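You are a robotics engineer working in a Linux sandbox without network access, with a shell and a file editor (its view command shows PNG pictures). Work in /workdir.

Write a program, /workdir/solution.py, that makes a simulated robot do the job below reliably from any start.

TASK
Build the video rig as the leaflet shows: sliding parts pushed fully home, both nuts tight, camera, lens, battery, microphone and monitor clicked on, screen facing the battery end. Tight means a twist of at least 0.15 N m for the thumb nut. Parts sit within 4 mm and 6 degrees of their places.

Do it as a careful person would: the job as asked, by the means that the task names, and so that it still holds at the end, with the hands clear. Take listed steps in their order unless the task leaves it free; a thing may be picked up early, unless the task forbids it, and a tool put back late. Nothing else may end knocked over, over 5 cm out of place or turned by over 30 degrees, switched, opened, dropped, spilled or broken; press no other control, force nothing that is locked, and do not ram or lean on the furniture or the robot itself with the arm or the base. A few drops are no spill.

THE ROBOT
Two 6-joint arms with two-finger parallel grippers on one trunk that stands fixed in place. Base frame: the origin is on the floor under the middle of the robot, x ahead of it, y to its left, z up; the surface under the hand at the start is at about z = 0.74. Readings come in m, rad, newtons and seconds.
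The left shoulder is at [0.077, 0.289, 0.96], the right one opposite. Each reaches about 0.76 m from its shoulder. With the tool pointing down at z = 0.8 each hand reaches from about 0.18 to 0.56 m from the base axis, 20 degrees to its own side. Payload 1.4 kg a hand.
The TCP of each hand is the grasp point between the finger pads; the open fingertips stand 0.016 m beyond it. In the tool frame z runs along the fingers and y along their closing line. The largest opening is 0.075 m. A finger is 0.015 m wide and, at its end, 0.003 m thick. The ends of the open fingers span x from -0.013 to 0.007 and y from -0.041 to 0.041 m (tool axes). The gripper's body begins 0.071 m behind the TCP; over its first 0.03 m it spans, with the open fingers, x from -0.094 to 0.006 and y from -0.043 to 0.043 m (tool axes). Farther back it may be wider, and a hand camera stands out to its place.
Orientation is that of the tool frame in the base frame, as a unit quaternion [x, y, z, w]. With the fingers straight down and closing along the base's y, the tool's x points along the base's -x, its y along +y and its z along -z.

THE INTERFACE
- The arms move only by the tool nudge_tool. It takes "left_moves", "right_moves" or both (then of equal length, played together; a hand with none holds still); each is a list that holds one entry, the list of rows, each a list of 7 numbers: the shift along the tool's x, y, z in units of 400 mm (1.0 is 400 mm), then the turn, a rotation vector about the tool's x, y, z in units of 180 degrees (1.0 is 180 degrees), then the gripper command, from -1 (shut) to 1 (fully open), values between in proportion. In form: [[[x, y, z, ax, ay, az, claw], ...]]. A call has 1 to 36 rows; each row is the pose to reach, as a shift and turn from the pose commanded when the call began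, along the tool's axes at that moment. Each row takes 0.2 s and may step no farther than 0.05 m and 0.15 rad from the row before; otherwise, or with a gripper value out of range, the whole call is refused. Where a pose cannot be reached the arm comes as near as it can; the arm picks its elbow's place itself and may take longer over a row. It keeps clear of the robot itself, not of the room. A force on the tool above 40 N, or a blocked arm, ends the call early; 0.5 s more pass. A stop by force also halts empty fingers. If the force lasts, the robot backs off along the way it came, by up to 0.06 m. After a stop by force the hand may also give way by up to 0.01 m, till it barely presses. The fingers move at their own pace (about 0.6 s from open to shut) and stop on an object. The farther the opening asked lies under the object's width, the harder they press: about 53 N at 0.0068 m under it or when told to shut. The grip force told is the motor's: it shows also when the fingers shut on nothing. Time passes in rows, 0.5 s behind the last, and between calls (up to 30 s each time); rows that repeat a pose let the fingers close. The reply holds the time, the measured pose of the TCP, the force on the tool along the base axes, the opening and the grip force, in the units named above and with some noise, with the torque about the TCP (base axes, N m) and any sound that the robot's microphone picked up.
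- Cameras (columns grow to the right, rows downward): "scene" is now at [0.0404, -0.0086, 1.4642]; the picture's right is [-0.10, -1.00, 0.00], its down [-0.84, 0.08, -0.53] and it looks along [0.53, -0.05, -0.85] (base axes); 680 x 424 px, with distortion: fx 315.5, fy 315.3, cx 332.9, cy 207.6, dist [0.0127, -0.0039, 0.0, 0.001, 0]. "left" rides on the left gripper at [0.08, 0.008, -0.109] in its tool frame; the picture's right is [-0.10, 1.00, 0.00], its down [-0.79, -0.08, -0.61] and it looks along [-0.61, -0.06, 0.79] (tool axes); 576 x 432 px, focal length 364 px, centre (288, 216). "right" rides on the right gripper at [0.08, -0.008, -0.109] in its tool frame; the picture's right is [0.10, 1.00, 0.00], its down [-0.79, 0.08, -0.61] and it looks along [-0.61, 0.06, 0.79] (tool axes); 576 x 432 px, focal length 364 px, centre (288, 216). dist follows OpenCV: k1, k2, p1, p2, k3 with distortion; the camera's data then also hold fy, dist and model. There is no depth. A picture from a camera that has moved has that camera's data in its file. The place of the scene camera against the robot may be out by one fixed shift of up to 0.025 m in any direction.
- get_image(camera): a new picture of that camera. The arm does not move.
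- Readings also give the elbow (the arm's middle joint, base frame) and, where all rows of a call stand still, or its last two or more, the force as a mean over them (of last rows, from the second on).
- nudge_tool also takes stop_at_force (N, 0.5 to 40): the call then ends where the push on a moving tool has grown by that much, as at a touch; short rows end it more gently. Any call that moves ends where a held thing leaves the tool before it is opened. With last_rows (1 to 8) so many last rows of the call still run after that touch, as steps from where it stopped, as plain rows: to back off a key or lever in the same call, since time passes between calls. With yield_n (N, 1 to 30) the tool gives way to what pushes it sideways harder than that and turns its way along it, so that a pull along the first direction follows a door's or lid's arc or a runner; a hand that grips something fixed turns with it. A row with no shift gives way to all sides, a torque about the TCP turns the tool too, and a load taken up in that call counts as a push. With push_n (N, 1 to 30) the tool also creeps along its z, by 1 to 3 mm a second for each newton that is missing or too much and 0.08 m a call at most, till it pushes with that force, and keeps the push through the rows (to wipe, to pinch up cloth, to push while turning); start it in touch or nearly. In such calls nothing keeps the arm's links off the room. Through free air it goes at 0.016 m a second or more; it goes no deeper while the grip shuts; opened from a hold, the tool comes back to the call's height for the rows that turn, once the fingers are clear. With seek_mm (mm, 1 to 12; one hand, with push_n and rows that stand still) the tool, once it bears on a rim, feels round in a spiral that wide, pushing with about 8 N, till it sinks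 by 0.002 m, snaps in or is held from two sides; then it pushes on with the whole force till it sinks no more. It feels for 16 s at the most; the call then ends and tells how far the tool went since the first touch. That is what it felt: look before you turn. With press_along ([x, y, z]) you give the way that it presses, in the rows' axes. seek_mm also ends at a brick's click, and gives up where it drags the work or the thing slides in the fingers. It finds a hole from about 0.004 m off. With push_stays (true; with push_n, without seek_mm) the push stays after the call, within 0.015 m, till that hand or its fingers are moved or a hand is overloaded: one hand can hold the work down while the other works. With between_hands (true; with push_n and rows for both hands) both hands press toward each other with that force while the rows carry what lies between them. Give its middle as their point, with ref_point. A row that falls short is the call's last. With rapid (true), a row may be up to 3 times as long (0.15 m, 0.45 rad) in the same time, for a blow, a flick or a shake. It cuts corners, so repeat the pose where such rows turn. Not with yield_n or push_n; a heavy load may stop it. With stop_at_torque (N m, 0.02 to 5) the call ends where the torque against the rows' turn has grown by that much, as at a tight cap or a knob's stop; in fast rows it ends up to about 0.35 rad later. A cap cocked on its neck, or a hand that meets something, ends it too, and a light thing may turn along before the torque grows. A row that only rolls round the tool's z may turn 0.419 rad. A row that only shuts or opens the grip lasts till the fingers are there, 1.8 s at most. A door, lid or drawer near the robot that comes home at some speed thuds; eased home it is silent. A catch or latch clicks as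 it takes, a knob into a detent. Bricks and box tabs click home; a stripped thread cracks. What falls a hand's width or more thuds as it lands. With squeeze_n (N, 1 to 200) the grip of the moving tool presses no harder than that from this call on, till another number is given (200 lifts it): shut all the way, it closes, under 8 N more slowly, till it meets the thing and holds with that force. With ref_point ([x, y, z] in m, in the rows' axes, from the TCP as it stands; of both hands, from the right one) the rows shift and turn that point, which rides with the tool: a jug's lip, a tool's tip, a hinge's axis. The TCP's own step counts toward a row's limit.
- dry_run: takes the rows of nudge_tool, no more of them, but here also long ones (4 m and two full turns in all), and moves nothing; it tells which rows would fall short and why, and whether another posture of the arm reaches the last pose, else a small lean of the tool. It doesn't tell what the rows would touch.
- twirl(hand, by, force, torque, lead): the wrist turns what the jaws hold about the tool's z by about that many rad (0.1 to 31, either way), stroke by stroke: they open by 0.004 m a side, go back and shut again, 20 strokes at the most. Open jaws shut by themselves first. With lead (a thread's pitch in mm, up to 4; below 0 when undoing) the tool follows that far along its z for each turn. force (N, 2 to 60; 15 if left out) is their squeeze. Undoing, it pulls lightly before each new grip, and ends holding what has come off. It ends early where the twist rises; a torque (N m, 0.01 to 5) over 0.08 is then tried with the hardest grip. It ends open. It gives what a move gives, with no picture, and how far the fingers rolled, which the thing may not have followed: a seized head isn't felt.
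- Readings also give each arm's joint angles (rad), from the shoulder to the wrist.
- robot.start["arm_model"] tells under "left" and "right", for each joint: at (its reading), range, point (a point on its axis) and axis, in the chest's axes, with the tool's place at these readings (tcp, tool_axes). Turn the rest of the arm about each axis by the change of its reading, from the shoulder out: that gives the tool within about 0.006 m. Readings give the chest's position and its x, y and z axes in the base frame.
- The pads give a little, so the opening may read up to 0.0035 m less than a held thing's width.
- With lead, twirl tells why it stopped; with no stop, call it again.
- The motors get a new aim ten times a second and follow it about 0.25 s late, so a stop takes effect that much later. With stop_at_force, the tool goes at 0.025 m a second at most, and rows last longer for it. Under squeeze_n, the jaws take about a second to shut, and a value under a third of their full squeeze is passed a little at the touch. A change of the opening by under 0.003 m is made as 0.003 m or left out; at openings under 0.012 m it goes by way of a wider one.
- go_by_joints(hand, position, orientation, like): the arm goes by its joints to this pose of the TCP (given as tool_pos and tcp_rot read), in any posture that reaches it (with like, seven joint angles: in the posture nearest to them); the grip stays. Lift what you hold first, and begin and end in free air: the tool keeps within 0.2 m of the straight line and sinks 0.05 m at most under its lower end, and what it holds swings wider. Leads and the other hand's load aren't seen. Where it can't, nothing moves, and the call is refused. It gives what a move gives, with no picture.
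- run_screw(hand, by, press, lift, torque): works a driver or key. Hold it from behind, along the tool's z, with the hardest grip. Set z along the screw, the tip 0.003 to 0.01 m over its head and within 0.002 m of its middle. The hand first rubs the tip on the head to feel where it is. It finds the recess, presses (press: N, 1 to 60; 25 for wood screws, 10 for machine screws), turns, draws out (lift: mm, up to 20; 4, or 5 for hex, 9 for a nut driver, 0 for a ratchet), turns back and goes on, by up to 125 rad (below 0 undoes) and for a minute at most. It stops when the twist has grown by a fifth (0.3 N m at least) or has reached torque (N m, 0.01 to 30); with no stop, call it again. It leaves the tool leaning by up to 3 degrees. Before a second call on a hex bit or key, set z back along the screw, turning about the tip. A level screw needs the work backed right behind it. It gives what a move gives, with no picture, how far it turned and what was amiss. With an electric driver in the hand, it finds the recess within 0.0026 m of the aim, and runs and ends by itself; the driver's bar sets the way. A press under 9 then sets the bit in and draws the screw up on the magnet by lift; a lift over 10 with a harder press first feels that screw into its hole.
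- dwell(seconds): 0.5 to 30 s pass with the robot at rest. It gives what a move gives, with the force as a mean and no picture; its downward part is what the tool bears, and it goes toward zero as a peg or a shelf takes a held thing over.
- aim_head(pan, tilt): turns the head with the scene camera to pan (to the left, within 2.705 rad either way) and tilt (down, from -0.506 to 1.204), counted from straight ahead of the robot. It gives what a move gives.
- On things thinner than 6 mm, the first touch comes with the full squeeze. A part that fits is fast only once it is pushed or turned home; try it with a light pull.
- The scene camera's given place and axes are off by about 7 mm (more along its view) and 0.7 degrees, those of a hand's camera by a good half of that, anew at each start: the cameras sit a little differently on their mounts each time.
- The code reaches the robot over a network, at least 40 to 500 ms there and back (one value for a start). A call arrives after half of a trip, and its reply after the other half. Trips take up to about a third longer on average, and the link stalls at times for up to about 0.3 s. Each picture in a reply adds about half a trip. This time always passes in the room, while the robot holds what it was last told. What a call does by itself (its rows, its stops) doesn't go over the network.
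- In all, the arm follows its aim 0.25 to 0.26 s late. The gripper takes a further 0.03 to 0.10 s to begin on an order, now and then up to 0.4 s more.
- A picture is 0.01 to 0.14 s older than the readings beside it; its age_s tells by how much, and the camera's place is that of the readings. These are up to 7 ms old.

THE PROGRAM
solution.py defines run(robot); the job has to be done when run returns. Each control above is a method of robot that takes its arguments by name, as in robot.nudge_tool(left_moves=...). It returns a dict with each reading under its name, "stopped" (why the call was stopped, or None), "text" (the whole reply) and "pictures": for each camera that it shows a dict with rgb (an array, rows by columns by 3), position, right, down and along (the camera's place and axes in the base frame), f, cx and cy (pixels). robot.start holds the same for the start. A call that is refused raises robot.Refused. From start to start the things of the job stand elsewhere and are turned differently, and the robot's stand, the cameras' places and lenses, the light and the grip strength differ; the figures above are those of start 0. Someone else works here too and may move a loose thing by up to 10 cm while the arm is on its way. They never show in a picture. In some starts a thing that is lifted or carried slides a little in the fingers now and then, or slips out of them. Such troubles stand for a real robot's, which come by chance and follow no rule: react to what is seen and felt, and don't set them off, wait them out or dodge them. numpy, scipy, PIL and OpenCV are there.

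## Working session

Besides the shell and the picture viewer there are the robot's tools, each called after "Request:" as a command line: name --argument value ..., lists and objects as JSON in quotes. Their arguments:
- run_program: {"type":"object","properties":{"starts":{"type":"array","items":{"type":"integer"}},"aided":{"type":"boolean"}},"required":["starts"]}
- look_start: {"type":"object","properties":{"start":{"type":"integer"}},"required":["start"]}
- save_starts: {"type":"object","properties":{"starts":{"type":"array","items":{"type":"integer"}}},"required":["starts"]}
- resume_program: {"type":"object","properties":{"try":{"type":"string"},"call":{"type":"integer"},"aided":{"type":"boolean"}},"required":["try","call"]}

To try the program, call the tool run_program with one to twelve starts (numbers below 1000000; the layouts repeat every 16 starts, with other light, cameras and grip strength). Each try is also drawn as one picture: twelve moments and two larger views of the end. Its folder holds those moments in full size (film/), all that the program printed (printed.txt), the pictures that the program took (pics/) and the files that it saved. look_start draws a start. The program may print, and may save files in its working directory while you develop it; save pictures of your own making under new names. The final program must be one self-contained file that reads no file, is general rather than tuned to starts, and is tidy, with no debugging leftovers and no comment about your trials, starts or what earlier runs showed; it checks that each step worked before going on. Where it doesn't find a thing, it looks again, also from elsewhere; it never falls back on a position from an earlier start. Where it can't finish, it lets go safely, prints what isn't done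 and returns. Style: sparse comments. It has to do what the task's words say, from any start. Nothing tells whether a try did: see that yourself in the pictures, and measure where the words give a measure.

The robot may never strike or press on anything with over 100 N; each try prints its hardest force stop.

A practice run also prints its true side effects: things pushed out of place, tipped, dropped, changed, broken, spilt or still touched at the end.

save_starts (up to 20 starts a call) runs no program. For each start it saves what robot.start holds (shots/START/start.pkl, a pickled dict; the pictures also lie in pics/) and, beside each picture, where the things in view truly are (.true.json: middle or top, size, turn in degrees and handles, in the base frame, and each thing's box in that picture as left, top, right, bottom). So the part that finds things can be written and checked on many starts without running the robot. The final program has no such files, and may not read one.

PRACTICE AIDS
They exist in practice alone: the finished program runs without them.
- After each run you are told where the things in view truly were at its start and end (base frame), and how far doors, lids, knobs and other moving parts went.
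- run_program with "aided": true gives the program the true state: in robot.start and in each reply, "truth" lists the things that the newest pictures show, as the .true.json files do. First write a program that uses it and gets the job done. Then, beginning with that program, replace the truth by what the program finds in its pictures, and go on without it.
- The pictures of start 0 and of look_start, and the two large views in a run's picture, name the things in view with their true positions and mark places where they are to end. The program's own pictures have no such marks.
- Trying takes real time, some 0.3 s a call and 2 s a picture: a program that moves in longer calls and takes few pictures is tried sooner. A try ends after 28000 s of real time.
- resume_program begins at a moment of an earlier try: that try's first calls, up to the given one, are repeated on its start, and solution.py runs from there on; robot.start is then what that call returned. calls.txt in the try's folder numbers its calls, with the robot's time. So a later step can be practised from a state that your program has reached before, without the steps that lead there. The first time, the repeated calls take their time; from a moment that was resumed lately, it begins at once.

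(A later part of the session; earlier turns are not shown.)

View /workdir/tmp/m1.png

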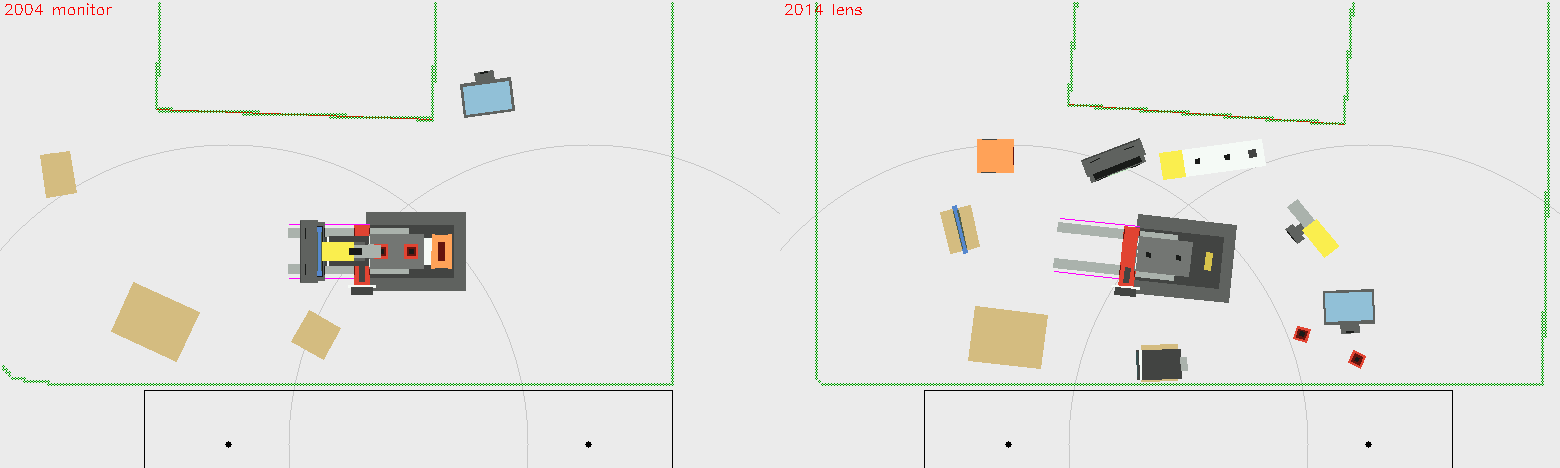

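```bash
cd /workdir/dev; cat sitetest.py gen.py batch.sh bsum.py; ls ../tmp/b_a | head -3; cat ../tmp/b_a/2004* | cut -c1-200; cat ../tmp/b_a/2014* | cut -c1-200
```

```text
from plantest import *
from job import *
np.set_printoptions(precision=1,suppress=True,linewidth=170)
import kin; kin.LOG.append(open('/dev/null','w'))
class T(Builder):
    def carry_out(s,leg,finish=None): s.out.append('>'+leg.thing.name[:3]); s.lay(leg.thing,jitter(s,leg.place)); leg.thing.visited.append(leg.place)
    def drag(s,goal): s.out.append('D'); s.lay(s.base,jitter(s,goal,.004,.03))
for s in map(int,sys.argv[1:]):
    w=truth_world(s,T); w.out=out=[]; t0=time.time(); B0=w.base.M
    w.rate_sites(); c0=w.reach_cost(B0[None])
    try:
        for _ in range(30):
            if w.make_room(): break
        else: out.append('FAILroom')
    except Trouble as e: print(s,'FAIL',e,flush=True); continue
    out.insert(0,f'{[np.r_[M[:2,3]*1000,np.degrees(yaw_of(M))].round().astype(int).tolist() for M in (B0,w.site)]} {c0}->{w.reach_cost(w.site[None])} {time.time()-t0:.0f}s'); out.append('\n   ')
    keep=outline(lanes(w.site))
    for step in STEPS:
        w.step=step; o=''
        for _ in range(8):
            c=[t for t in w.all(step.name) if t.lying]
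            if not c: break
            r=min((w.plan(t,step,keep) for t in c),key=lambda l:l.cost)
            if not r.arm: o+='FAIL'; break
            o+=r.arm.side[0]+('*' if r.grasp.skewed else '')+('' if r.thing in c else '['+r.thing.name+']')
            if r.place is None: o+=f'{r.cost:.1f}'; break
            w.lay(r.thing,r.place if r.thing.name in('rod','filter') else jitter(w,r.place)); r.thing.visited.append(r.place)
        out.append(step.name[:3]+':'+o)
        if c: r.thing.ride(w.base,step.place); w.done[step]=r.thing
    for k in (0,1,2,5):
        st=STEPS[k]
        try: a,g,G=w.onward(w.done[st],st); out.append(a.side[0]+f'{g.cost:.1f}')
        except Trouble: out.append('NO'+st.name)
    out.append(str([max(len(longest_stroke(a,w.site@STEPS[k].place,ONWARD['nut'][0].G)) for a in w.arms) for k in (9,10)]))
    print(s,' '.join(out),flush=True)
# random layouts like the 16 known ones -> /workdir/tmp/synth.pkl (numbers from 100 on)
from plantest import *
R=np.random.default_rng(1); D={}; E={}
for s in range(16):
    w=truth_world(s); L=w.leaflet; t=np.linspace(0,1,1001)[:,None]
    def edge(p,d):
        P=apply(L,np.array(p)+t*np.array(d))[:,:2]; return float(t[np.argmax((P@w.table[:,:2].T+w.table[:,2]).max(1)>0),0])
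    C=L@shift(0,(edge((-.2,0,0),(0,1,0))-edge((-.2,0,0),(0,-1,0)))/2,0); D.setdefault('C',[]).append(C[:2,3])
    for a in w.things: D.setdefault(a.name,[]).append(apply(inv(C),a.centre)[:2])
    if s==0: W0=w
    for a in w.things: E.setdefault(a.name,[]).append((a.centre[0],np.hypot(a.centre[0]-.06,abs(a.centre[1])-.3)))
box={n:(np.min(v,0)-0.005,np.max(v,0)+0.005) for n,v in D.items()}
out={}
for s in range(100,220):
  while 1:
    C=on_table(*R.uniform(*box['C']),R.uniform(-.11,.11)); L=C@shift(0,R.uniform(-.1,.1),0)
    table=ConvexHull(apply(C,[(x,y,0) for x in (-.45,.25) for y in (-.605,.605)])[:,:2]).equations
    W0.table,W0.leaflet=table,L; things=[]; ok=True
    for n in ['base','rod rest','filter rest','lens rest','camera','matte','focus','plate','battery','mic','monitor','nut','nut']:
        for _ in range(200):
            yaw=np.radians(R.uniform(-125,-57)) if 'rest' in n else R.uniform(-PI,PI)
            k=int(n in('battery','mic','monitor') or n=='camera' and R.random()>.1)
            S=pose(rz(yaw))@STANCES[n][k]; c=apply(S,MODELS[n].centre); M=C@shift(*(R.uniform(*box[n])-c[:2]),0)@S
            new=[(n,M)]
            if 'rest' in n: r=W0.all(n)[0]; new+=[(t.name,M@inv(r.M)@t.M) for t in W0.all(n[:-5])]
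            cs=[(a,apply(B,MODELS[a].centre)) for a,B in new]
            if any(c[0]<np.min(E[a],0)[0] or np.hypot(c[0]-.06,abs(c[1])-.3)>np.max(E[a],0)[1] for a,c in cs): continue
            P=outline([(MODELS[a],B) for a,B in new])[:-1]
            if W0.margin(P,False).min()>0.02 and W0.margin(P).min()>-0.002 and cKDTree(outline([(MODELS[a],B) for a,B in things])).query(P)[0].min()>0.02: things+=new; break
        else: ok=False; break
    if ok: break
  out[s]=things,table,L
pickle.dump(out,open('/workdir/tmp/synth.pkl','wb')); print(box['C'])
# batch.sh TAG numbers.. : sitetest on 2 cores in a copy of dev
export OMP_NUM_THREADS=1 OPENBLAS_NUM_THREADS=1; T=$1; shift; D=/workdir/tmp/b_$T; rm -rf $D; mkdir $D; cp /workdir/dev/*.py $D; cd $D; sed -i "s#sys.path.insert(0,'/workdir/dev')#pass#" *.py
echo $@ | xargs -n 4 -P 2 sh -c 'python sitetest.py "$@" > out_$1.txt 2>&1' _ ; cat out_*.txt > all.txt
import sys,glob,re
s=''.join(open(f).read() for f in sorted(glob.glob(f'/workdir/tmp/b_{sys.argv[1]}/out_*.txt')))
R=re.findall(r'(?m)^(\d+) (.*)\n    (.*)',s); legs=[]
for n,a,b in R:
    k=sum(len(re.sub(r'\[.*?\]|[^lr]','',x.split(':')[1])) for x in b.split() if ':' in x)+a.split('s ',1)[1].count('>'); legs.append((k,a.count(' D')))
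    if 'FAIL' in a+b or re.search('NO(rod|matte)',b) or re.search(r':[lr\*\[\]a-z]{8,} ',b) or a.count(' D')>9 or len(sys.argv)>2: print(n,a,'\n   ',b)
import numpy as np
print(len(R),'runs; legs, drags',np.mean(legs,0).round(1),np.max(legs,0),'other',[l for l in s.split('\n') if 'Error' in l or re.match(r'\d+ FAIL',l)])
all.txt
arm.py
bsum.pycat: '../tmp/b_a/2004*': No such file or directory
cat: '../tmp/b_a/2014*': No such file or directory
```

```bash
cd /workdir/dev; cat skills.py; ls ../runs | tail -8
```

```text
from plan import *

WEIGHT = dict(rod=1.7, focus=1.7, camera=5.7, lens=2.3, matte=2.2, battery=2.0, filter=0.7, plate=2.5, nut=0.3, mic=1.6,
              monitor=2.0)


def spiral(width):
    r = width * np.sqrt(np.linspace(0, 1, int(width / 0.0003)))
    return np.column_stack([r * np.cos(2400 * r), r * np.sin(2400 * r), 0 * r])


class Handler(Planner):
    """Picks things up and puts them down."""

    def away(self, arm, T, way, load=None):
        """A tool pose moved along the way until the hand and its load are clear of everything."""
        bodies, best, most = self.bodies(arm.held), shift(*0.03 * way) @ T, -np.inf
        for distance in (0.035, 0.045, 0.06, 0.075, 0.09, 0.11):
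            M = shift(*distance * way) @ T
            M = arm.eased(M) if load is None else M
            q, room = arm.solve(M)
            if room < 0:
                break
            free = min(self.clearance(arm, q, bodies, opening, load) for opening in (None, 0.004))
            if free > 0.011:
                return M
            if free + 0.03 * distance > most:
                best, most = M, free + 0.03 * distance
        return best

    def inspect(self, arm, thing):
        """Where a lying thing is as this hand sees it."""
        match = self.match(arm.view(), thing, 0.005, 0.08)
        if match.quality < 0.45:
            match = max(match, self.match(match.view, thing, 0.012, 0.2), key=lambda m: m.quality)
        dbg('  see', thing.name, f'{match.quality:.2f} {match.shown:.2f}', twist_between(thing.M, match.place) * 1000, [round(float(preference(match.view, thing.model, match.M, turned(thing.model, match.M, R), self.bodies(thing, view=match.view))), 3) for R in TWINS.get(thing.name, [])]); match.quality < 0.5 and shot(match.view, [(thing.model, match.M)] + self.bodies(thing, view=match.view))
        if match.score * match.colours < 0.32 or match.quality < 0.24 or match.shown < 0.2:
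            raise Missing(thing)
        R = self.best_twin(thing, [match], 0.048 if thing.name == 'battery' else 0.02)
        if R is not None:
            self.lay(thing, turned(thing.model, match.place, R))
            raise Trouble(f'the {thing.name} lies the other way round')
        if gap(match.place, thing.M)[0] > 0.008:
            self.lay(thing, match.place)
        thing.carrier.add(match)
        adjust(self.arms, self.spots)
        for other in self.things:
            if other.loose and other is not thing and not other.trusted and self.gone(other, [match.view]):
                raise Missing(other)
        return match.place

    def check_hold(self, arm, view):
        """Measures how the held thing sits in the fingers. Only a clearly different and better fit counts as a slip."""
        thing, A, others = arm.held, adjoint(inv(arm.seat)), self.bodies(arm.held, view=view)
        leeways = ((1, 12), (3, 30), (7, 30)) if thing.name == 'nut' else ((1, 12), (3, 70), (7, 250))
        tight, *loose = (Match(view, thing.model, inv(arm.mount) @ arm.seat,
                               A @ np.diag(np.array([slide, 0.6, slide, 8, turn, 8]) / 1000) ** 2 @ A.T, others)
                         for slide, turn in leeways)
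        best = max(loose, key=lambda m: m.score * m.colours)
        dbg('  hold', thing.name, *(f'{m.score:.2f}/{m.colours:.2f}' for m in (tight, *loose)), tight.n, twist_between(inv(arm.seat), inv(arm.mount @ tight.M)) * 1000); tight.score < 0.5 and shot(view, [(thing.model, tight.M)])
        thing.offset = arm.mount @ tight.M
        if best.score * best.colours > tight.score * tight.colours + 0.05:
            if np.percentile(np.abs(best.edges.offsets(tight.M)[0] - best.edges.offsets(best.M)[0]), 95) > 2.5:
                dbg('  SLIP', twist_between(inv(arm.seat), inv(arm.mount @ best.M)) * 1000); shot(view, [(thing.model, best.M)])
                thing.offset = arm.seat = arm.mount @ best.M

    def take_hold(self, arm, thing, grasp):
        """Shuts the fingers on a thing that lies, and returns its pose as this hand saw it."""
        arm.opening, arm.grasp, arm.in_step, T = grasp.opening, grasp, False, thing.M @ grasp.entry
        back = inv(T) @ self.away(arm, T, -T[:3, 2])
        self.travel(arm, T @ back, True)
        for _ in range(3):
            T = self.inspect(arm, thing) @ grasp.entry
            distance, angle = gap(arm.tool, arm.eased(T @ back))
            arm.slide(arm.eased(T @ back), shake=distance > 0.006 or angle > 0.06)
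            if distance < 0.006 and angle < 0.06:
                break
        if grasp.opening - grasp.width < 0.008:
            # With so little room, the fingertips are lined up right before the thing.
            points = apply(inv(grasp.entry), thing.model.skin)
            before = shift(z=points[np.abs(points[:, 0]) < 0.012, 2].min() - 0.021)
            arm.settle(T @ before)
            T = self.inspect(arm, thing) @ grasp.entry
            arm.settle(T @ before, 0.0006, 0.016 * Z)
            arm.slide(T @ before @ shift(z=0.014), 0.003, True)
        arm.settle(T)
        if gap(arm.tool, T)[0] > 0.008:
            raise Trouble(f'the hand does not get to the {thing.name}')
        off = (inv(T) @ arm.tool)[:3, 3]
        arm.grip(0)
        dbg('  grip', thing.name, round(arm.width * 1000, 1), grasp.width * 1000, off * 1000)
        if not -0.005 < arm.width - grasp.width < 0.003:
            if grasp.skewed and arm.width > grasp.width:
                T = self.draw_nearer(arm, thing, T)
            self.let_go(arm, grasp.opening)
            arm.slide(arm.eased(T @ back))
            raise Trouble(f'the grip on the {thing.name} failed')
        arm.seat = inv(grasp.G @ shift(off[0], 0, off[2]))
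        return T @ inv(grasp.entry)

    def draw_nearer(self, arm, thing, T):
        """Draws a thing that is wedged askew in the fingers toward the arm, and returns the new tool pose."""
        toward = root(arm.side) - thing.centre
        for way in sorted(((M - thing.M)[:3, 3] for M, _ in self.towings(thing)), key=lambda way: -way @ toward):
            if way @ toward > 0 and self.in_the_way(arm, thing, shift(*way) @ T, arm.grasp) == []:
                self.lay(thing, shift(*way) @ thing.M)
                arm.slide(shift(*way) @ T, 0.005, True)
                dbg('  drawn', way * 1000, arm.width * 1000, twist_between(arm.goal, arm.tool) * 1000)
                break
        return arm.goal

    def pick(self, arm, thing, grasp):
        T, swivels = self.take_hold(arm, thing, grasp) @ grasp.entry, grasp.skewed and thing.name == 'filter'
        if swivels:
            arm.seat = arm.seat @ grasp.G @ inv(grasp.entry)
        arm.held, arm.origin = thing, thing.M
        self.lift(arm, T)
        if swivels:
            self.swivel(arm)

    def lift(self, arm, T):
        thing = arm.held
        thing.ride(arm, arm.seat)
        arm.load = WEIGHT[thing.name], apply(thing.offset, thing.model.centre)
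        arm.slide(self.away(arm, T, Z, skin_balls(thing.model, thing.offset)), 0.01, True)
        arm.glance = arm.view()
        self.check_hold(arm, arm.glance)

    def swivel(self, arm):
        """Stands the filter on the table between the loosened fingers, and tilts the hand around it."""
        thing, G = arm.held, arm.grasp.G
        self.set_on(arm, self.best_place(arm, self.placements(thing, outline([]), [np.eye(4)]), G))
        T = thing.M @ G
        try:
            arm.lean(arm.tool, 0 * Z, 0 * Z, 3)
            arm.grip(0.013)
            arm.slide(T, 0.004, True)
            arm.correct(0.0015)
        finally:
            x, _, z, _, tilt, _ = twist_between(T, arm.tool)
            dbg('  swivel', twist_between(T, arm.tool) * 1000)
            arm.seat = thing.offset = inv(G @ pose(ry(tilt), (x, 0, z)))
            arm.grip(0)
        if abs(arm.width - arm.grasp.width) > 0.003:
            raise Trouble('the grip on the filter failed')
        self.lift(arm, T)

    def let_go(self, arm, opening):
        arm.held = arm.load = None
        with contextlib.suppress(Trouble):
            arm.lean(arm.tool, 0 * Z, 0 * Z, 3)
        arm.grip(opening, squeeze_n=200)

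    def best_place(self, arm, places, *grips):
        """The cheapest of these places for the held thing that leaves the hand room, also in other grips."""
        T = np.array([[M @ G for G in (inv(arm.held.offset), *grips)] for M, _ in places])
        hand = hand_shape(arm.side, round(1000 * arm.grasp.opening))
        costs = np.array([cost + strain(arm, P).max() + 300 * max(-table_distance(placed(P[0], hand)), 0)
                          for P, (_, cost) in zip(T, places)])
        for k in np.argsort(costs + 0.3 * RNG.random(len(costs)))[:np.isfinite(costs).sum()]:
            if all(self.in_the_way(arm, arm.held, P, arm.grasp) == [] for P in T[k]):
                return places[k][0]
        raise Trouble(f'there is no place for the {arm.held.name}')

    def set_on(self, arm, M):
        """Lowers the held thing into this pose until it bears there."""
        thing = arm.held
        thing.visited.append(M)
        self.travel(arm, self.away(arm, M @ inv(thing.offset), Z, skin_balls(thing.model, thing.offset)), True)
        self.check_hold(arm, arm.view())
        T = M @ inv(thing.offset)
        arm.slide(shift(z=(arm.goal - T)[2, 3]) @ T)
        arm.slide(shift(z=0.003) @ T, 0.01, True)
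        centre = apply(thing.offset, thing.model.centre)
        arm.lean(T, -(3 + WEIGHT[thing.name]) * Z, centre, 4, 0.5)
        if (thing.M - M)[2, 3] > 0.012 and thing.name == 'filter':
            arm.lean(arm.tool, -3 * Z, centre, 3, 0.5, [shift(*p) @ arm.tool for p in spiral(0.008)])
            arm.lean(T, -4 * Z, centre, 8, 0.5)
        dbg('  down', twist_between(M, thing.M) * 1000)
        if (thing.M - M)[2, 3] > 0.012:
            arm.origin = None
            raise Trouble(f'the {thing.name} does not get down')

    def put_down(self, arm, M):
        thing = arm.held
        self.set_on(arm, M)
        self.lay(thing, shift(z=(M - thing.M)[2, 3]) @ thing.M)
        self.let_go(arm, arm.grasp.opening)
        arm.slide(self.away(arm, arm.tool, -arm.tool[:3, 2]), 0.01)
        self.inspect(arm, thing)

    def tow(self, arm, thing, grasp, M):
        way = (M - thing.M)[:3, 3]
        self.take_hold(arm, thing, grasp)
        try:
            arm.slide(shift(*way) @ arm.goal, 0.005, True)
        finally:
            self.lay(thing, arm.tool @ arm.seat)
            self.let_go(arm, grasp.opening)
        arm.slide(self.away(arm, arm.tool, -arm.tool[:3, 2]), 0.01)
        self.inspect(arm, thing)

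    def carry_out(self, leg, finish=None):
        """Picks the leg's thing up, and puts it down or hands it to finish."""
        dbg(leg.thing.name, leg.arm.side, round(leg.cost, 1), leg.place is not None and leg.place[:3, 3] * 1000, round(np.degrees(np.arccos(-(leg.thing.M @ leg.grasp.G)[2, 2].round(6)))))
        leg.thing.failed.append((leg.arm.side, leg.grasp.G.tobytes()))
        if leg.grasp.tows:
            self.tow(leg.arm, leg.thing, leg.grasp, leg.place)
        else:
            self.pick(leg.arm, leg.thing, leg.grasp)
            finish(leg.arm) if leg.place is None else self.put_down(leg.arm, leg.place)
        leg.thing.failed.pop()

    def set_free(self, arm):
        """After a trouble: gets the hand into free air, and puts down what it still holds."""
        thing = arm.held
        if thing:
            with contextlib.suppress(Trouble):
                arm.send([arm.aim] * 3)
            if arm.width < max(arm.grasp.width - 0.008, 0.003):
                dbg('  LOST', thing.name, thing.centre * 1000, arm.width)
                self.lay(thing, thing.M)
                arm.held, arm.load, thing.astray = None, None, True
        load = skin_balls(thing.model, thing.offset) if arm.held else None
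        arm.goal = arm.tool
        with contextlib.suppress(Trouble):
            arm.slide(self.away(arm, arm.tool, Z if arm.held else unit(Z - arm.tool[:3, 2]), load), 0.01)
        if arm.held:
            self.check_hold(arm, arm.view())
            places = [(arm.origin, 0)] * (arm.origin is not None) + self.placements(thing, outline(lanes(self.site)))
            self.put_down(arm, self.best_place(arm, places))
047_start80
047_start93
047_start96
048_start100
048_start105
048_start80
048_start93
048_start96
```

```bash
cd /workdir; grep -A1 -E "^(2004|2014|3002|1103) " tmp/b_a/all.txt | cut -c1-250; for s in 96 80 100 93 105; do echo == $s; grep -E "swivel|TROUBLE|down|SLIP|grip" runs/048_start$s/log.txt | cut -c1-150 | head -24; done
```

```text
1103 [[509, 156, 50], [382, -59, -80]] [inf]->[1.7] 36s >len >cam >mon D D D D D D D D D D 
    rod:l0.0 rod:l0.0 foc:ll0.0 cam:rl0.0 len:l0.0 mat:ll0.0 bat:rrr0.0 fil:l0.2 pla:rr0.0 nut:r0.0 nut:r0.0 mic:rrr0.2 mon:llr0.2 l0.6 l0.7 l3.5 l0.2 [19, 19]
--
2004 [[381, 78, -85], [382, -12, -90]] [6.]->[1.] 26s >bat D D 
    rod:l0.0 rod:l0.0 foc:ll0.0 cam:rrr0.2 len:ll0.0 mat:l0.0 bat:rr0.2 fil:l0.3 pla:r0.2 nut:l0.0 nut:l0.0 mic:rr0.3 mon:FAIL l0.6 l0.7 r3.3 l0.2 [19, 19]
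--
2014 [[387, 82, -89], [370, 9, -96]] [5.5]->[0.5] 23s >foc >bat D D 
    rod:l0.0 rod:l3.0 foc:l0.0 cam:rrr0.0 len:FAIL mat:l0.2 bat:ll0.0 fil:l0.1 pla:r0.4 nut:rl0.0 nut:rr0.0 mic:rrr0.3 mon:rrr0.0 l0.7 l0.7 NOfocus l0.2 [19, 19]
--
3002 [[495, 83, -131], [319, -139, -89]] [inf]->[1.7] 50s >mon D D >nut D D D D >len D D D >cam D D D D >bat D D 
    rod:l0.0 rod:l0.0 foc:l0.2 cam:rr0.0 len:l0.0 mat:l0.8 bat:rr0.0 fil:l0.2 pla:rr0.0 nut:r0.0 nut:r0.0 mic:rrr0.1 mon:lr0.4 l0.7 l0.7 NOfocus l0.2 [19, 19]
== 96
48   grip filter 6.2 7.2 [ 1.9 -0.2  1.7]
55   down [ 1.  -0.8  0.7 -4.  -3.7 -1.8]
59   swivel [ 0.1 -0.5  1.   2.6  1.7 -0.5]
67   down [-0.2 -1.8  1.4 -4.4 -0.6  2.2]
72   swivel [-1.2 -0.6  0.1 -1.  -8.3 -2.7]
80   down [-1.9 -2.5  0.8 -8.7  7.6 -3.7]
86   swivel [-1.2  0.3 -0.9  0.5 -1.5 -1.7]
95   down [  0.9  -3.5   2.1 -10.2  -4.   -0.7]
100   swivel [ 1.2 -0.3  0.4  4.   1.9  1.8]
108   down [  1.   -4.3  -0.2 -14.6  -4.2   3.2]
== 80
46   grip filter 6.1 7.2 [-0.9 -0.3 -0.3]
48   SLIP [-3.8  0.6 -4.7  0.4 -5.6 -5.5]
53   down [ 2.1  0.2  1.6  2.2 -9.6  3.1]
58   swivel [-1.   0.2 -0.1 -0.6 -0.4  2.2]
66   down [ 1.8 -2.3  1.4 -8.1 -4.6 -0.6]
70   swivel [-0.2  0.1  0.2  2.2 -4.6  0.3]
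78   down [ 0.  -0.2  2.7  3.1  1.7 -2.4]
82   swivel [ 0.5  0.6  0.3 -1.6  2.1 -0.7]
90   down [ 0.1 -0.1  3.1 -0.8 -1.1  0.6]
95   swivel [ 0.6  0.9 -0.1  0.3  4.  -0.5]
103   down [-1.2 -1.6  1.1 -1.9  1.2  3.7]
== 100
47   grip filter 6.1 7.2 [-0.6  0.1  0.2]
54   down [ 0.4 -0.3  1.8  1.8  1.5  2. ]
58   swivel [-0.4 -0.2 -0.4 -0.6  1.8 -0.1]
66   down [ 0.2  1.   1.6  1.4 -1.8  0.9]
70   swivel [-1.2  0.1  0.2 -0.7 -5.9 -2.1]
78   down [-0.8  2.4  0.7  7.6  3.4  3. ]
81   swivel [-0.5 -0.1 -1.3 -2.5 -5.5  4.1]
89   down [ 1.8  2.3 -1.3  6.3 -4.4  2.4]
93   swivel [-0.1  0.   0.9  2.  -2.3  1.5]
103   down [  7.1 -13.7  23.7 -46.9 -26.6   5.1]
103 TROUBLE the filter does not get down
111   down [-0.2  4.  -0.2 11.8  0.7  4.8]
123   grip filter 6.3 7.2 [ 0.9  0.1 -0.1]
131   down [ 0.5 -1.5  5.6 -9.4 -2.1  2.1]
134   swivel [ 0.1  0.2  0.3 -0.2 -3.4  0.4]
142   down [-0.8 -0.6  4.7 -0.7  1.2 -3.1]
146   swivel [-0.3 -0.2  0.4  3.7 -2.4 -3.4]
155   down [-1.3  0.5  4.1 -1.1  1.7 -1. ]
159   swivel [ 1.3 -0.2  0.2 -1.4  3.6 -2.4]
168   down [ 3.9  2.3 -1.3  7.4 -8.6  1.1]
173   swivel [ 0.6  0.5 -0.8  0.5  0.2  0.7]
181   down [-0.5  3.2 -0.9 10.2  1.3  4.8]
== 93
45   grip filter 6.2 7.2 [ 1.2 -0.3  0.6]
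52   down [-0.2  0.4  0.7  2.1  0.9 -0.6]
57   swivel [ 0.4  0.3 -0.1  0.3 -0.5  1.8]
65   down [-0.6 -0.9  2.3 -3.3  2.8 -2. ]
69   swivel [ 0.1 -1.   0.2  0.7 -0.3  0.8]
77   down [ 0.7  0.9  1.8  6.  -1.7 -2.6]
80   swivel [-0.8 -0.6  1.1  4.7  1.8  1.8]
89   down [ 2.7  0.1  1.4  0.5 -9.1  2.2]
93   swivel [-0.5  1.3 -0.  -5.5 -0.8  3.8]
102   down [ 1.1  0.4  0.   5.4 -4.3  0.2]
== 105
45   grip filter 6.2 7.2 [ 0.1 -0.6 -0.1]
52   down [ 0.7 -0.2  2.2  0.5 -1.6  0.1]
57   swivel [ 0.6 -0.4  0.5  0.7  1.8 -3.6]
66   down [-0.2 -0.9  2.2 -4.1  1.9 -0.1]
69   swivel [ 0.2  0.9  0.1 -1.   3.5 -0.7]
77   down [ 0.3 -2.9  2.  -7.7 -2.3 -2.3]
82   swivel [-1.   0.7  0.4  0.1 -4.1 -0.3]
90   down [ 0.5 -1.2  3.6 -0.4  0.1  1.1]
93   swivel [ 0.8  0.3  0.4 -3.4  4.7 -2.2]
101   down [ 0.3 -1.6  1.6 -4.9 -0.8  0.3]
```

```bash
cd /workdir/dev; cat world.py plantest.py
```

```text
from arm import *
from detect import *

PLAIN = ('base', 'full rod rest', 'full filter rest', 'plate', 'focus', 'battery', 'mic')
KINDS = PLAIN + ('camera', 'full lens rest', 'matte', 'monitor', 'nut', 'nut')
# Turns about a part's middle that leave it looking much the same.
TWINS = {'camera': [rz(PI)], 'battery': [rx(PI), rx(QUARTER), rx(-QUARTER)], 'matte': [rz(PI)], 'lens': [rz(PI)]}


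def yaw_of(M):
    return np.arctan2(M[1, 0] - M[0, 1], M[0, 0] + M[1, 1])


def turned(model, M, R):
    return M @ pose(R, model.centre - R @ model.centre)


def doubt(view, model, M, slide, spin, shift=0.0025, turn=0.012):
    """Covariance of a pose in a view: the camera's own, and the thing's sliding and spinning on the table."""
    A, up = adjoint(inv(M)), M[:3, :3].T @ view.up
    spinning = np.r_[np.cross(model.centre, up), up]
    cov = A @ spread(shift, turn) @ A.T + spin ** 2 * np.outer(spinning, spinning)
    cov[:3, :3] += slide ** 2 * (np.eye(3) - np.outer(up, up))
    return cov


class Match(Fit):
    """A fit, with how much of the thing shows and how well edges and colours agree."""

    def __init__(self, view, model, M, cov, others=(), wide=True):
        super().__init__(view, model, M, cov, others, wide)
        self.view = view
        self.shown, self.colours, surroundings = agreement(view, model, self.M, others)
        self.quality = self.score * self.colours * (0.5 + 0.5 * surroundings)

    @property
    def place(self):
        return self.view.pose @ self.M


class Spot:
    """Where a thing lies on the table, with its sightings there."""

    def __init__(self, model, M, stance):
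        self.P = self.first = on_table(*apply(M, model.centre)[:2], yaw_of(M @ inv(stance)))
        self.stance, self.sightings = stance, []

    @property
    def M(self):
        return self.P @ self.stance

    def add(self, match):
        view, A = match.view, adjoint(inv(match.M))
        K = np.linalg.inv(np.eye(6) + match.info @ A @ spread(0.0015, 0.008) @ A.T)
        self.sightings.append((view.arm, view.read, view.arm.mount @ match.M, K @ match.info, K @ match.pull))


def adjust(arms, spots, rounds=2, tolerance=3.0):
    """Fits the arms' joint errors and the spots to all sightings."""
    spots = [s for s in spots if s.sightings]
    firmness = np.r_[np.tile(1 / ERROR_SPREAD ** 2, 2), np.tile([400, 400, 50], len(spots))]
    for _ in range(rounds):
        H, g = np.diag(firmness), np.zeros(len(firmness))
        for arm, k in zip(arms, (slice(0, 12), slice(12, 24))):
            g[k] = H[k, k] @ (USUAL_ERRORS - arm.errors) - arm.tip_firmness @ arm.errors
            H[k, k] += arm.tip_firmness
        for i, spot in enumerate(spots):
            B = adjoint(inv(spot.stance))[:, [0, 1, 5]]
            g[26 + 3 * i] = firmness[26] * yaw_of(inv(spot.P) @ spot.first)
            for arm, read, seen, W, pull in spot.sightings:
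                M = arm.at(read + arm.error_at(read)) @ seen
                J = arm.sensitivity(read, M[:3, 3])
                A, off = np.hstack([-(M[:3, :3].T @ J.reshape(2, 3, 12)).reshape(6, 12), B]), twist_between(M, spot.M)
                k = np.r_[12 * arms.index(arm) + np.arange(12), 24 + 3 * i + np.arange(3)]
                weight = 1 / (1 + off @ W @ off / tolerance ** 2)
                H[np.ix_(k, k)] += weight * A.T @ W @ A
                g[k] += weight * A.T @ (pull - W @ off)
        step = np.linalg.solve(H, g)
        for arm, change in zip(arms, step[:24].reshape(2, 12)):
            arm.errors = arm.errors + change
        for spot, (x, y, yaw) in zip(spots, step[24:].reshape(-1, 3)):
            spot.P = spot.P @ pose(rz(yaw), (x, y, 0))


class Thing:
    """A part or a rest. It rides on a carrier: a spot, a hand or the base."""

    def __init__(self, name):
        self.name, self.model, self.carrier, self.offset = name, MODELS[name], None, np.eye(4)
        self.failed, self.visited = [], []
        self.astray = self.elusive = self.trusted = self.stuck = self.fast = False

    def ride(self, carrier, offset=np.eye(4)):
        self.carrier, self.offset, self.astray = carrier, offset, False

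    @property
    def known(self):
        return self.carrier.known if isinstance(self.carrier, Thing) else self.carrier is not None

    @property
    def M(self):
        return self.carrier.M @ self.offset

    @property
    def centre(self):
        return apply(self.M, self.model.centre)

    @property
    def lying(self):
        return isinstance(self.carrier, Spot)

    @property
    def loose(self):
        return self.lying and self.name != 'base'

    @property
    def portable(self):
        cradled = self.name in ('rod', 'filter') and self.centre[2] > TABLE + 0.015
        return self.loose and self.name not in CRADLED and not cradled and not self.stuck


@functools.lru_cache(400)
def candidates(view, name, fallen=False):
    model, found = MODELS[name], []
    for _, k, P in rough_poses(view, name, range(len(STANCES[name] if fallen else USUAL[name]))):
        M = inv(view.pose) @ P @ STANCES[name][k]
        found.append(Match(view, model, M, doubt(view, model, M, 0.003, 0.14, 0.006, 0.035)))
        found[-1].stance = STANCES[name][k]
    return [m for m in found if m.shown > 0.4 and m.quality > 0.2]


class World:
    """What is known of the things and of the arms' errors."""

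    def __init__(self, robot):
        self.robot, self.arms, self.done = robot, [Arm(robot, side) for side in SIDE], {}
        self.things, self.spots, self.table, self.leaflet = [], [], np.zeros((1, 3)), on_table(0.55, 0.05, 0)

    def all(self, name):
        return [t for t in self.things if t.name == name]

    @property
    def base(self):
        return self.all('base')[0]

    def bodies(self, *without, view=None):
        frame = inv(view.pose) if view else np.eye(4)
        bodies = [(t.model, frame @ t.M) for t in self.things if t not in without and t.known]
        return bodies + [(STAND, frame)] * bool(view)

    def lay(self, thing, M, stance=None):
        if stance is None:
            stance = max(STANCES[thing.name], key=lambda S: M[2, :3] @ S[2, :3] - abs(M[2, 3] - TABLE - S[2, 3]))
        self.spots.append(Spot(thing.model, M, stance))
        thing.ride(self.spots[-1])

    def match(self, view, thing, slide=0.002, spin=0.03, M=None):
        M = inv(view.pose) @ (thing.M if M is None else M)
        return Match(view, thing.model, M, doubt(view, thing.model, M, slide, spin), self.bodies(thing, view=view))

    def matches(self, views, thing, M=None):
        centre = apply(thing.M if M is None else M, thing.model.centre)
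        found = []
        for view in views:
            c = apply(inv(view.pose), centre)
            if 0.03 < c[2] < 0.7 and view.inside(view.project(c), -0.5 * thing.model.radius * view.f / c[2]):
                found.append(self.match(view, thing, 0.003, 0.05, M))
        return [m for m in found if m.shown > 0.25]

    def gone(self, thing, views):
        """Whether these views show that a thing is no longer in its place."""
        looks = [agreement(v, thing.model, inv(v.pose) @ thing.M, self.bodies(thing, view=v))[:2] + (v,) for v in views
                 if 0.08 < apply(inv(v.pose), thing.centre)[2] < 0.55]
        looks = [(colours, view) for shown, colours, view in looks if shown > 0.55]
        if not looks or max(colours for colours, _ in looks) > 0.6:
            return False
        matches = [self.match(view, thing, 0.006, 0.08) for _, view in looks]
        return all(m.quality < 0.22 and m.shown > 0.4 for m in matches)

    def best_twin(self, thing, matches, lead=0.0):
        """The turn of a thing that its looks speak for, if not the one assumed."""
        def vote(m, R):
            edges = colours = 0
            if thing.name in ('matte', 'battery'):
                edges = self.match(m.view, thing, 0.005, 0.08, turned(thing.model, m.place, R)).quality - m.quality
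            if thing.name != 'matte':
                others = self.bodies(thing, view=m.view)
                colours = preference(m.view, thing.model, m.M, turned(thing.model, m.M, R), others)
            return edges / 5 + colours

        votes = [(sum(vote(m, R) for m in matches), R) for R in TWINS.get(thing.name, [])]
        most, R = max(votes, key=lambda v: v[0], default=(0, None))
        return R if most > lead else None

    def slots(self, thing):
        """The free places for a thing on its rest."""
        return [M for rest in self.all(thing.name + ' rest') if rest.known for _, place in CRADLED[rest.name]
                for M in (rest.M @ pose(rz(yaw)) @ shift(*np.array(place) / 1000) for yaw in (0, PI))
                if body_distance(skin_balls(thing.model, M), self.bodies(thing, rest)) > 0.005]

    def find(self, thing, views, last=None):
        """Looks for a thing anywhere in these views, and lays it where it is found. It may have a last known spot."""
        model, bodies, guesses, best, most = thing.model, self.bodies(thing), [], None, 0.08
        for m in sorted((m for v in views for m in candidates(v, thing.name, bool(last))), key=lambda m: -m.quality):
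            spot = Spot(model, m.place, m.stance)
            core = np.array([(*apply(spot.M, model.centre), 0.008), (*spot.P[:3, 3], 0.002)])
            free = body_distance(skin_balls(model, spot.M), bodies) > -0.004 and body_distance(core, bodies) > 0
            near = [gap(spot.P, g.P) for g in guesses if g.stance is spot.stance]
            if free and len(guesses) < 6 and not any(d < 0.02 and (a < 0.3 or thing.name == 'nut') for d, a in near):
                guesses.append(spot)
        if last:
            guesses += [last] + [Spot(model, M, STANCES[thing.name][-1]) for M in self.slots(thing)]
        for spot in guesses:
            matches = self.matches(views, thing, spot.M)
            support = sum(m.shown * (m.quality - 0.28) for m in matches)
            if support > most:
                best, most = (spot, matches), support
        if not best:
            return False
        spot, matches = best
        R = self.best_twin(thing, matches)
        self.lay(thing, spot.M if R is None else turned(model, spot.M, R))
        for m in matches if R is None else self.matches(views, thing):
            if m.quality > 0.3:
                thing.carrier.add(m)
        adjust(self.arms, self.spots)
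        return True

    def calibrate(self, views):
        """A first fit of the arms' errors, on the things that are hard to mistake."""
        spots = []
        for name in PLAIN:
            found = [max(c, key=lambda m: m.quality) for c in (candidates(v, name) for v in views) if c]
            if found:
                best = max(found, key=lambda m: m.quality)
                spots.append(Spot(MODELS[name], best.place, best.stance))
                for m in found:
                    d, a = gap(m.place, best.place)
                    if m.quality > 0.35 and d < 0.12 and a < 0.5:
                        spots[-1].add(m)
        for tolerance in (20, 8, 3):
            adjust(self.arms, spots, 3, tolerance)
        self.spots += spots
        return spots

    def map_table(self, views):
        """The outline of as much of the table as has been seen, and the foot of the leaflet."""
        x, y = np.meshgrid(np.arange(0.1, 1.0, 0.01), np.arange(-0.8, 0.8, 0.01))
        points, votes = np.stack([x, y, 0 * x + TABLE], -1), 0
        for view in views:
            P = apply(inv(view.pose), points)
            seen = np.where(P[..., 2] > 0.05, view.class_at(view.project(P)), len(CLASSES) - 1)
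            votes = votes + np.eye(len(CLASSES))[seen] / np.sum(P * P, -1, keepdims=True)
        green, light = (votes[..., CLASSES.index(k)] / (votes[..., :-1].sum(-1) + 1) for k in ('table', 'light'))
        mask = cv2.morphologyEx((green > 0.23).astype(np.uint8), cv2.MORPH_OPEN, np.ones((4, 4), np.uint8))
        _, labels, stats, _ = cv2.connectedComponentsWithStats(mask)
        if len(stats) > 1:
            self.table = ConvexHull(points[labels == 1 + stats[1:, cv2.CC_STAT_AREA].argmax(), :2]).equations
        u, v = np.meshgrid(np.arange(-30, 31), np.arange(-30, 31))
        most = 0.8
        for yaw in np.radians(np.arange(-20, 21, 2)):
            behind, aside = u * np.cos(yaw) + v * np.sin(yaw), np.abs(v * np.cos(yaw) - u * np.sin(yaw))
            inside = (behind > 0) & (behind < 8) & (aside < 22)
            around = (np.abs(behind) < 4) & (aside < 26) & ~inside
            score = (cv2.filter2D(light - green, -1, inside / inside.sum())
                     + cv2.filter2D(green, -1, around / around.sum()))
            if score.max() > most:
                most, self.leaflet = score.max(), on_table(x.flat[score.argmax()], y.flat[score.argmax()], yaw)

    def margin(self, points, edges=True):
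        """How far points of the table are from the leaflet and from the table's edges."""
        p = (points - self.leaflet[:2, 3]) @ self.leaflet[:2, :2]
        return np.minimum(-(points @ self.table[:, :2].T + self.table[:, 2]).max(-1) if edges else 1,
                          np.maximum(-p[..., 0], np.abs(p[..., 1]) - 0.23))

    def take_stock(self, views):
        """Finds the things that are still unknown, and parts the rests from what lies on them."""
        for thing in [t for t in self.things if not t.carrier]:
            if self.find(thing, views) and thing.name.startswith('full '):
                rest = Thing(thing.name[5:])
                self.lay(rest, thing.M)
                self.things[self.things.index(thing)] = rest
                for name, place in CRADLED[rest.name]:
                    self.things.append(Thing(name))
                    self.lay(self.things[-1], thing.M @ shift(*np.array(place) / 1000), STANCES[name][-1])
        return all(t.carrier for t in self.things)
import sys; sys.path.insert(0,'/workdir/dev')
from plan import *
from data import NAMES,true_pose,truths
import pickle,time
class Fake:
    def __init__(s,start): s.start=start
def jitter(w,M,p=0.003,a=0.03):
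    c=shift(*M[:2,3],0); return c@pose(rz(w.R.normal()*a),np.r_[w.R.normal(size=2)*p,0])@inv(c)@M if hasattr(w,'R') else M
def truth_world(s,cls=Planner):
    if s>=1000:
        w=truth_world(s%1000,cls); w.R=R=np.random.default_rng(s)
        for a in w.arms:
            H=np.diag(1/ERROR_SPREAD**2); C=np.linalg.inv(H+a.tip_firmness); a.errors=R.multivariate_normal(C@H@USUAL_ERRORS,C)
        D=pose(rz(R.normal()*.008),np.r_[R.normal(size=2)*.003,0])
        for t in w.things: w.lay(t,D@t.M)
        return w
    if s>=100:
        w=cls(Fake(pickle.load(open(f'/workdir/shots/0/start.pkl','rb')))); things,w.table,w.leaflet=pickle.load(open('/workdir/tmp/synth.pkl','rb'))[s]
        for n,M in things: th=Thing(n); w.things.append(th); w.lay(th,M)
        return w
    w=cls(Fake(pickle.load(open(f'/workdir/shots/{s}/start.pkl','rb'))))
    for n,M in pickle.load(open('/workdir/dev/truths16.pkl','rb'))[s]:
        th=Thing(n); w.things.append(th); w.lay(th,M)
    w.table,w.leaflet,_=pickle.load(open(f'/workdir/tmp/map{s}.pkl','rb'))
    return w
if __name__=='__main__':
  print({n:len(usable(n,'left')) for n in GRASPS})
  for s in map(int,sys.argv[1:]):
    w=truth_world(s); B=on_table(0.36,-0.03,-PI/2); out=[]; t0=time.time()
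    w.things=[t for t in w.things if t.name!='base']; keep=outline(lanes(B)); w.site=B
    for step in STEPS:
        c=w.all(step.name)
        if not c: continue
        c.sort(key=lambda t:w.plan(t,step,keep)[0]); r=w.plan(c[0],step,keep)
        out.append(step.name[:3]+':'+('FAIL' if r.arm is None else ''.join(a.side[0] for p,a,g,M in w.path[::2])+('*' if r.grasp.skewed else '')+('' if r.thing is c[0] else '['+r.thing.name+']')+f'/{r[0]:.1f}'))
        w.things.remove(c[0])
    print(s,round(time.time()-t0),' '.join(out),flush=True)
```

```bash
cd /workdir/dev; cat why2.py; sed -n 60,155p kin.py
```

```text
# why a step fails on a layout: python why2.py N..
from plantest import *
from job import *
from topview import top
import cv2,collections
np.set_printoptions(precision=1,suppress=True,linewidth=170)
import kin; kin.LOG.append(open('/dev/null','w'))
class T(Builder):
    def carry_out(s,leg,finish=None): s.lay(leg.thing,jitter(s,leg.place)); leg.thing.visited.append(leg.place)
    def drag(s,goal): s.lay(s.base,jitter(s,goal,.004,.03))
def why(w,t,step):
    out=collections.Counter(); best=[]
    for arm in w.arms:
        G=usable(t.name,arm.side)
        for g in G:
            T_=t.M@g.entry; b=placed(T_,hand_shape(arm.side,round(1000*g.opening)))
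            if (b[:,2]-1.4*b[:,3]).min()<TABLE+.0012 or T_[2,2]>-0.2: continue
            r=min(arm.solve(T_)[1],arm.solve(shift(z=LIFT)@T_)[1])
            if r<=0.03: out[arm.side[0]+' reach']+=1; best.append(round(float(r),2)); continue
            f=w.in_the_way(arm,t,T_,g); out[arm.side[0]+' '+str(f and [x.name for x in f])]+=1
        c=fitting_cost(arm,w.site,step,G,0)
        for g,x in zip(G,c):
            if np.isfinite(x): f=w.in_the_lane(arm,t,step,g); out[arm.side[0]+' fit '+str(f and [x.name for x in f])]+=1
    P=w.placements(t,outline(lanes(w.site,STEPS[STEPS.index(step):])))
    print(' ',t.name,t.centre*1000,round(np.degrees(yaw_of(t.M))),t.M[2,:3],len(t.visited),dict(out),sorted(best)[-2:],'places',len(P),sorted({tuple((apply(M,t.model.centre)[:2]*100).round().astype(int).tolist()) for M,_ in P}))
def draw(w,label):
    sc=600; im=top([(t.name,t.M) for t in w.things],sc=sc,label=label)
    px=lambda p:np.rint(np.c_[(0.68-p[:,1])*sc,(0.80-p[:,0])*sc]).astype(np.int32)
    cv2.polylines(im,[px(np.array([[0,.44],[.15,.44],[.15,-.44],[0,-.44]]))],False,(0,0,0))
    cv2.polylines(im,[px(apply(w.leaflet,[(0,-.23,0),(0,.23,0)]))],False,(0,0,255))
    g=np.stack(np.meshgrid(np.arange(0,.8,.005),np.arange(-.62,.68,.005)),-1).reshape(-1,2); m=w.margin(g)
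    for p in px(g[np.abs(m)<0.003]): cv2.circle(im,tuple(map(int,p)),1,(0,160,0))
    return im
if __name__=='__main__':
  ims=[]
  for s in map(int,sys.argv[2:]):
    w=truth_world(s,T); w.rate_sites(); print(s)
    for _ in range(30):
        if w.make_room(): break
    drawn=False
    for step in STEPS:
        w.step=step; keep=outline(lanes(w.site,STEPS[STEPS.index(step):]))
        for _ in range(8):
            c=[t for t in w.all(step.name) if t.lying]
            r=min((w.plan(t,step,keep) for t in c),key=lambda l:l.cost)
            if not r.arm:
                why(w,r.thing,step)
                if not drawn: ims.append(draw(w,f'{s} {step.name}')); drawn=True
                break
            if r.place is None: break
            w.lay(r.thing,r.place if r.thing.name in('rod','filter') else jitter(w,r.place)); r.thing.visited.append(r.place)
        r.thing.ride(w.base,step.place); w.done[step]=r.thing
  if ims:
    while len(ims)%2: ims.append(0*ims[0])
    cv2.imwrite(sys.argv[1],np.vstack([np.hstack(ims[i:i+2]) for i in range(0,len(ims),2)]))
    return M


def shift(x=0., y=0., z=0.):
    return pose(None, (x, y, z))


def inv(M):
    return pose(M[:3, :3].T, -M[:3, :3].T @ M[:3, 3])


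def apply(M, pts):
    return np.asarray(pts) @ M[:3, :3].T + M[:3, 3]


def unit(v):
    v = np.asarray(v, float)
    return v / np.linalg.norm(v)


def wrap(a):
    return (a + PI) % (2 * PI) - PI


DOWN = np.diag([-1., 1, -1])
SIDE = {'left': 1, 'right': -1}
UPPER, FORE, FORE_BEND, WRIST = 0.264, 0.25224, 0.24017, 0.0741
HAND = np.array([0.044, 0, 0.1662])
Q_MIN = np.array([-2.58, -1.535, 0.035, -1.535, 0.035, -2.059])
Q_MAX = np.array([3.01, 2.059, 3.054, 1.535, 3.106, 2.059])


def root(side):
    return np.array([0.06, 0.3 * SIDE[side], 0.96])


def chain(side, q):
    s = SIDE[side]
    R1 = rz(-s * q[0])
    p2 = root(side) + 0.02 * R1[:, 0]
    p3 = p2 + R1 @ ry(q[1])[:, 2] * UPPER
    p4 = p3 + R1 @ ry(q[1] + q[2] - FORE_BEND)[:, 2] * FORE
    R4 = R1 @ ry(q[1] + q[2] + q[3])
    p5 = p4 + R4[:, 2] * WRIST
    R6 = R4 @ rx(-s * (q[4] - PI / 2)) @ rz(-s * q[5])
    points = np.array([root(side), p2, p3, p4, p5, p5])
    axes = np.array([-s * Z, R1[:, 1], R1[:, 1], R1[:, 1], -s * R4[:, 0], -s * R6[:, 2]])
    return pose(R6, p5 + R6 @ HAND), points, axes


def fk(side, q):
    return chain(side, q)[0]


def jacobian(side, q, point=None):
    M, points, axes = chain(side, q)
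    return np.hstack([np.cross(axes, (M[:3, 3] if point is None else point) - points), axes]).T


def ik_all(side, M):
    """Joint angles for a stack of tool poses; NaN where the wrist is out of reach."""
    s, R = SIDE[side], M[..., :3, :3]
    w = M[..., :3, 3] - R @ HAND - root(side)
    az = np.arctan2(w[..., 1], w[..., 0])
    c, n = np.cos(az)[..., None], np.sin(az)[..., None]
    out, across, up = c * R[..., 0, :] + n * R[..., 1, :], c * R[..., 1, :] - n * R[..., 0, :], R[..., 2, :]
    pitch = np.arctan2(out[..., 2], up[..., 2]) % (2 * PI)
    first = np.cos(pitch)[..., None] * out - np.sin(pitch)[..., None] * up
    yaw, roll = -np.arcsin(np.clip(across[..., 2], -1, 1)), np.arctan2(-first[..., 1], first[..., 0])
    r = np.hypot(w[..., 0], w[..., 1]) - 0.02 - WRIST * np.sin(pitch)
    h = w[..., 2] - WRIST * np.cos(pitch)
    c = (r * r + h * h - UPPER ** 2 - FORE ** 2) / (2 * UPPER * FORE)
    bend = np.arccos(np.where(np.abs(c) < 1, c, np.nan))
    q2 = np.arctan2(r, h) - np.arctan2(FORE * np.sin(bend), UPPER + FORE * c)
    q3 = bend + FORE_BEND
    return np.stack([-s * az, q2, q3, wrap(pitch - q2 - q3), PI / 2 - s * yaw, -s * roll], -1)


def slack(q):
    """How far the joints are from their limits and the elbow from being straight."""
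    room = np.minimum(np.minimum(q - Q_MIN, Q_MAX - q).min(-1), (q[..., 2] - FORE_BEND - 0.2) / 2)
    return np.nan_to_num(room, nan=-1.0)


def between(A, B, t):
    return pose(A[:3, :3] @ rexp(t * rlog(A[:3, :3].T @ B[:3, :3])), A[:3, 3] + t * (B[:3, 3] - A[:3, 3]))


def gap(A, B):
    return np.linalg.norm(A[:3, 3] - B[:3, 3]), np.linalg.norm(rlog(A[:3, :3].T @ B[:3, :3]))


def line(A, B, step=0.01, turn=0.06):
    d, a = gap(A, B)
    n = int(max(d / step, a / turn)) + 1
    return [between(A, B, (i + 1) / n) for i in range(n)]
```

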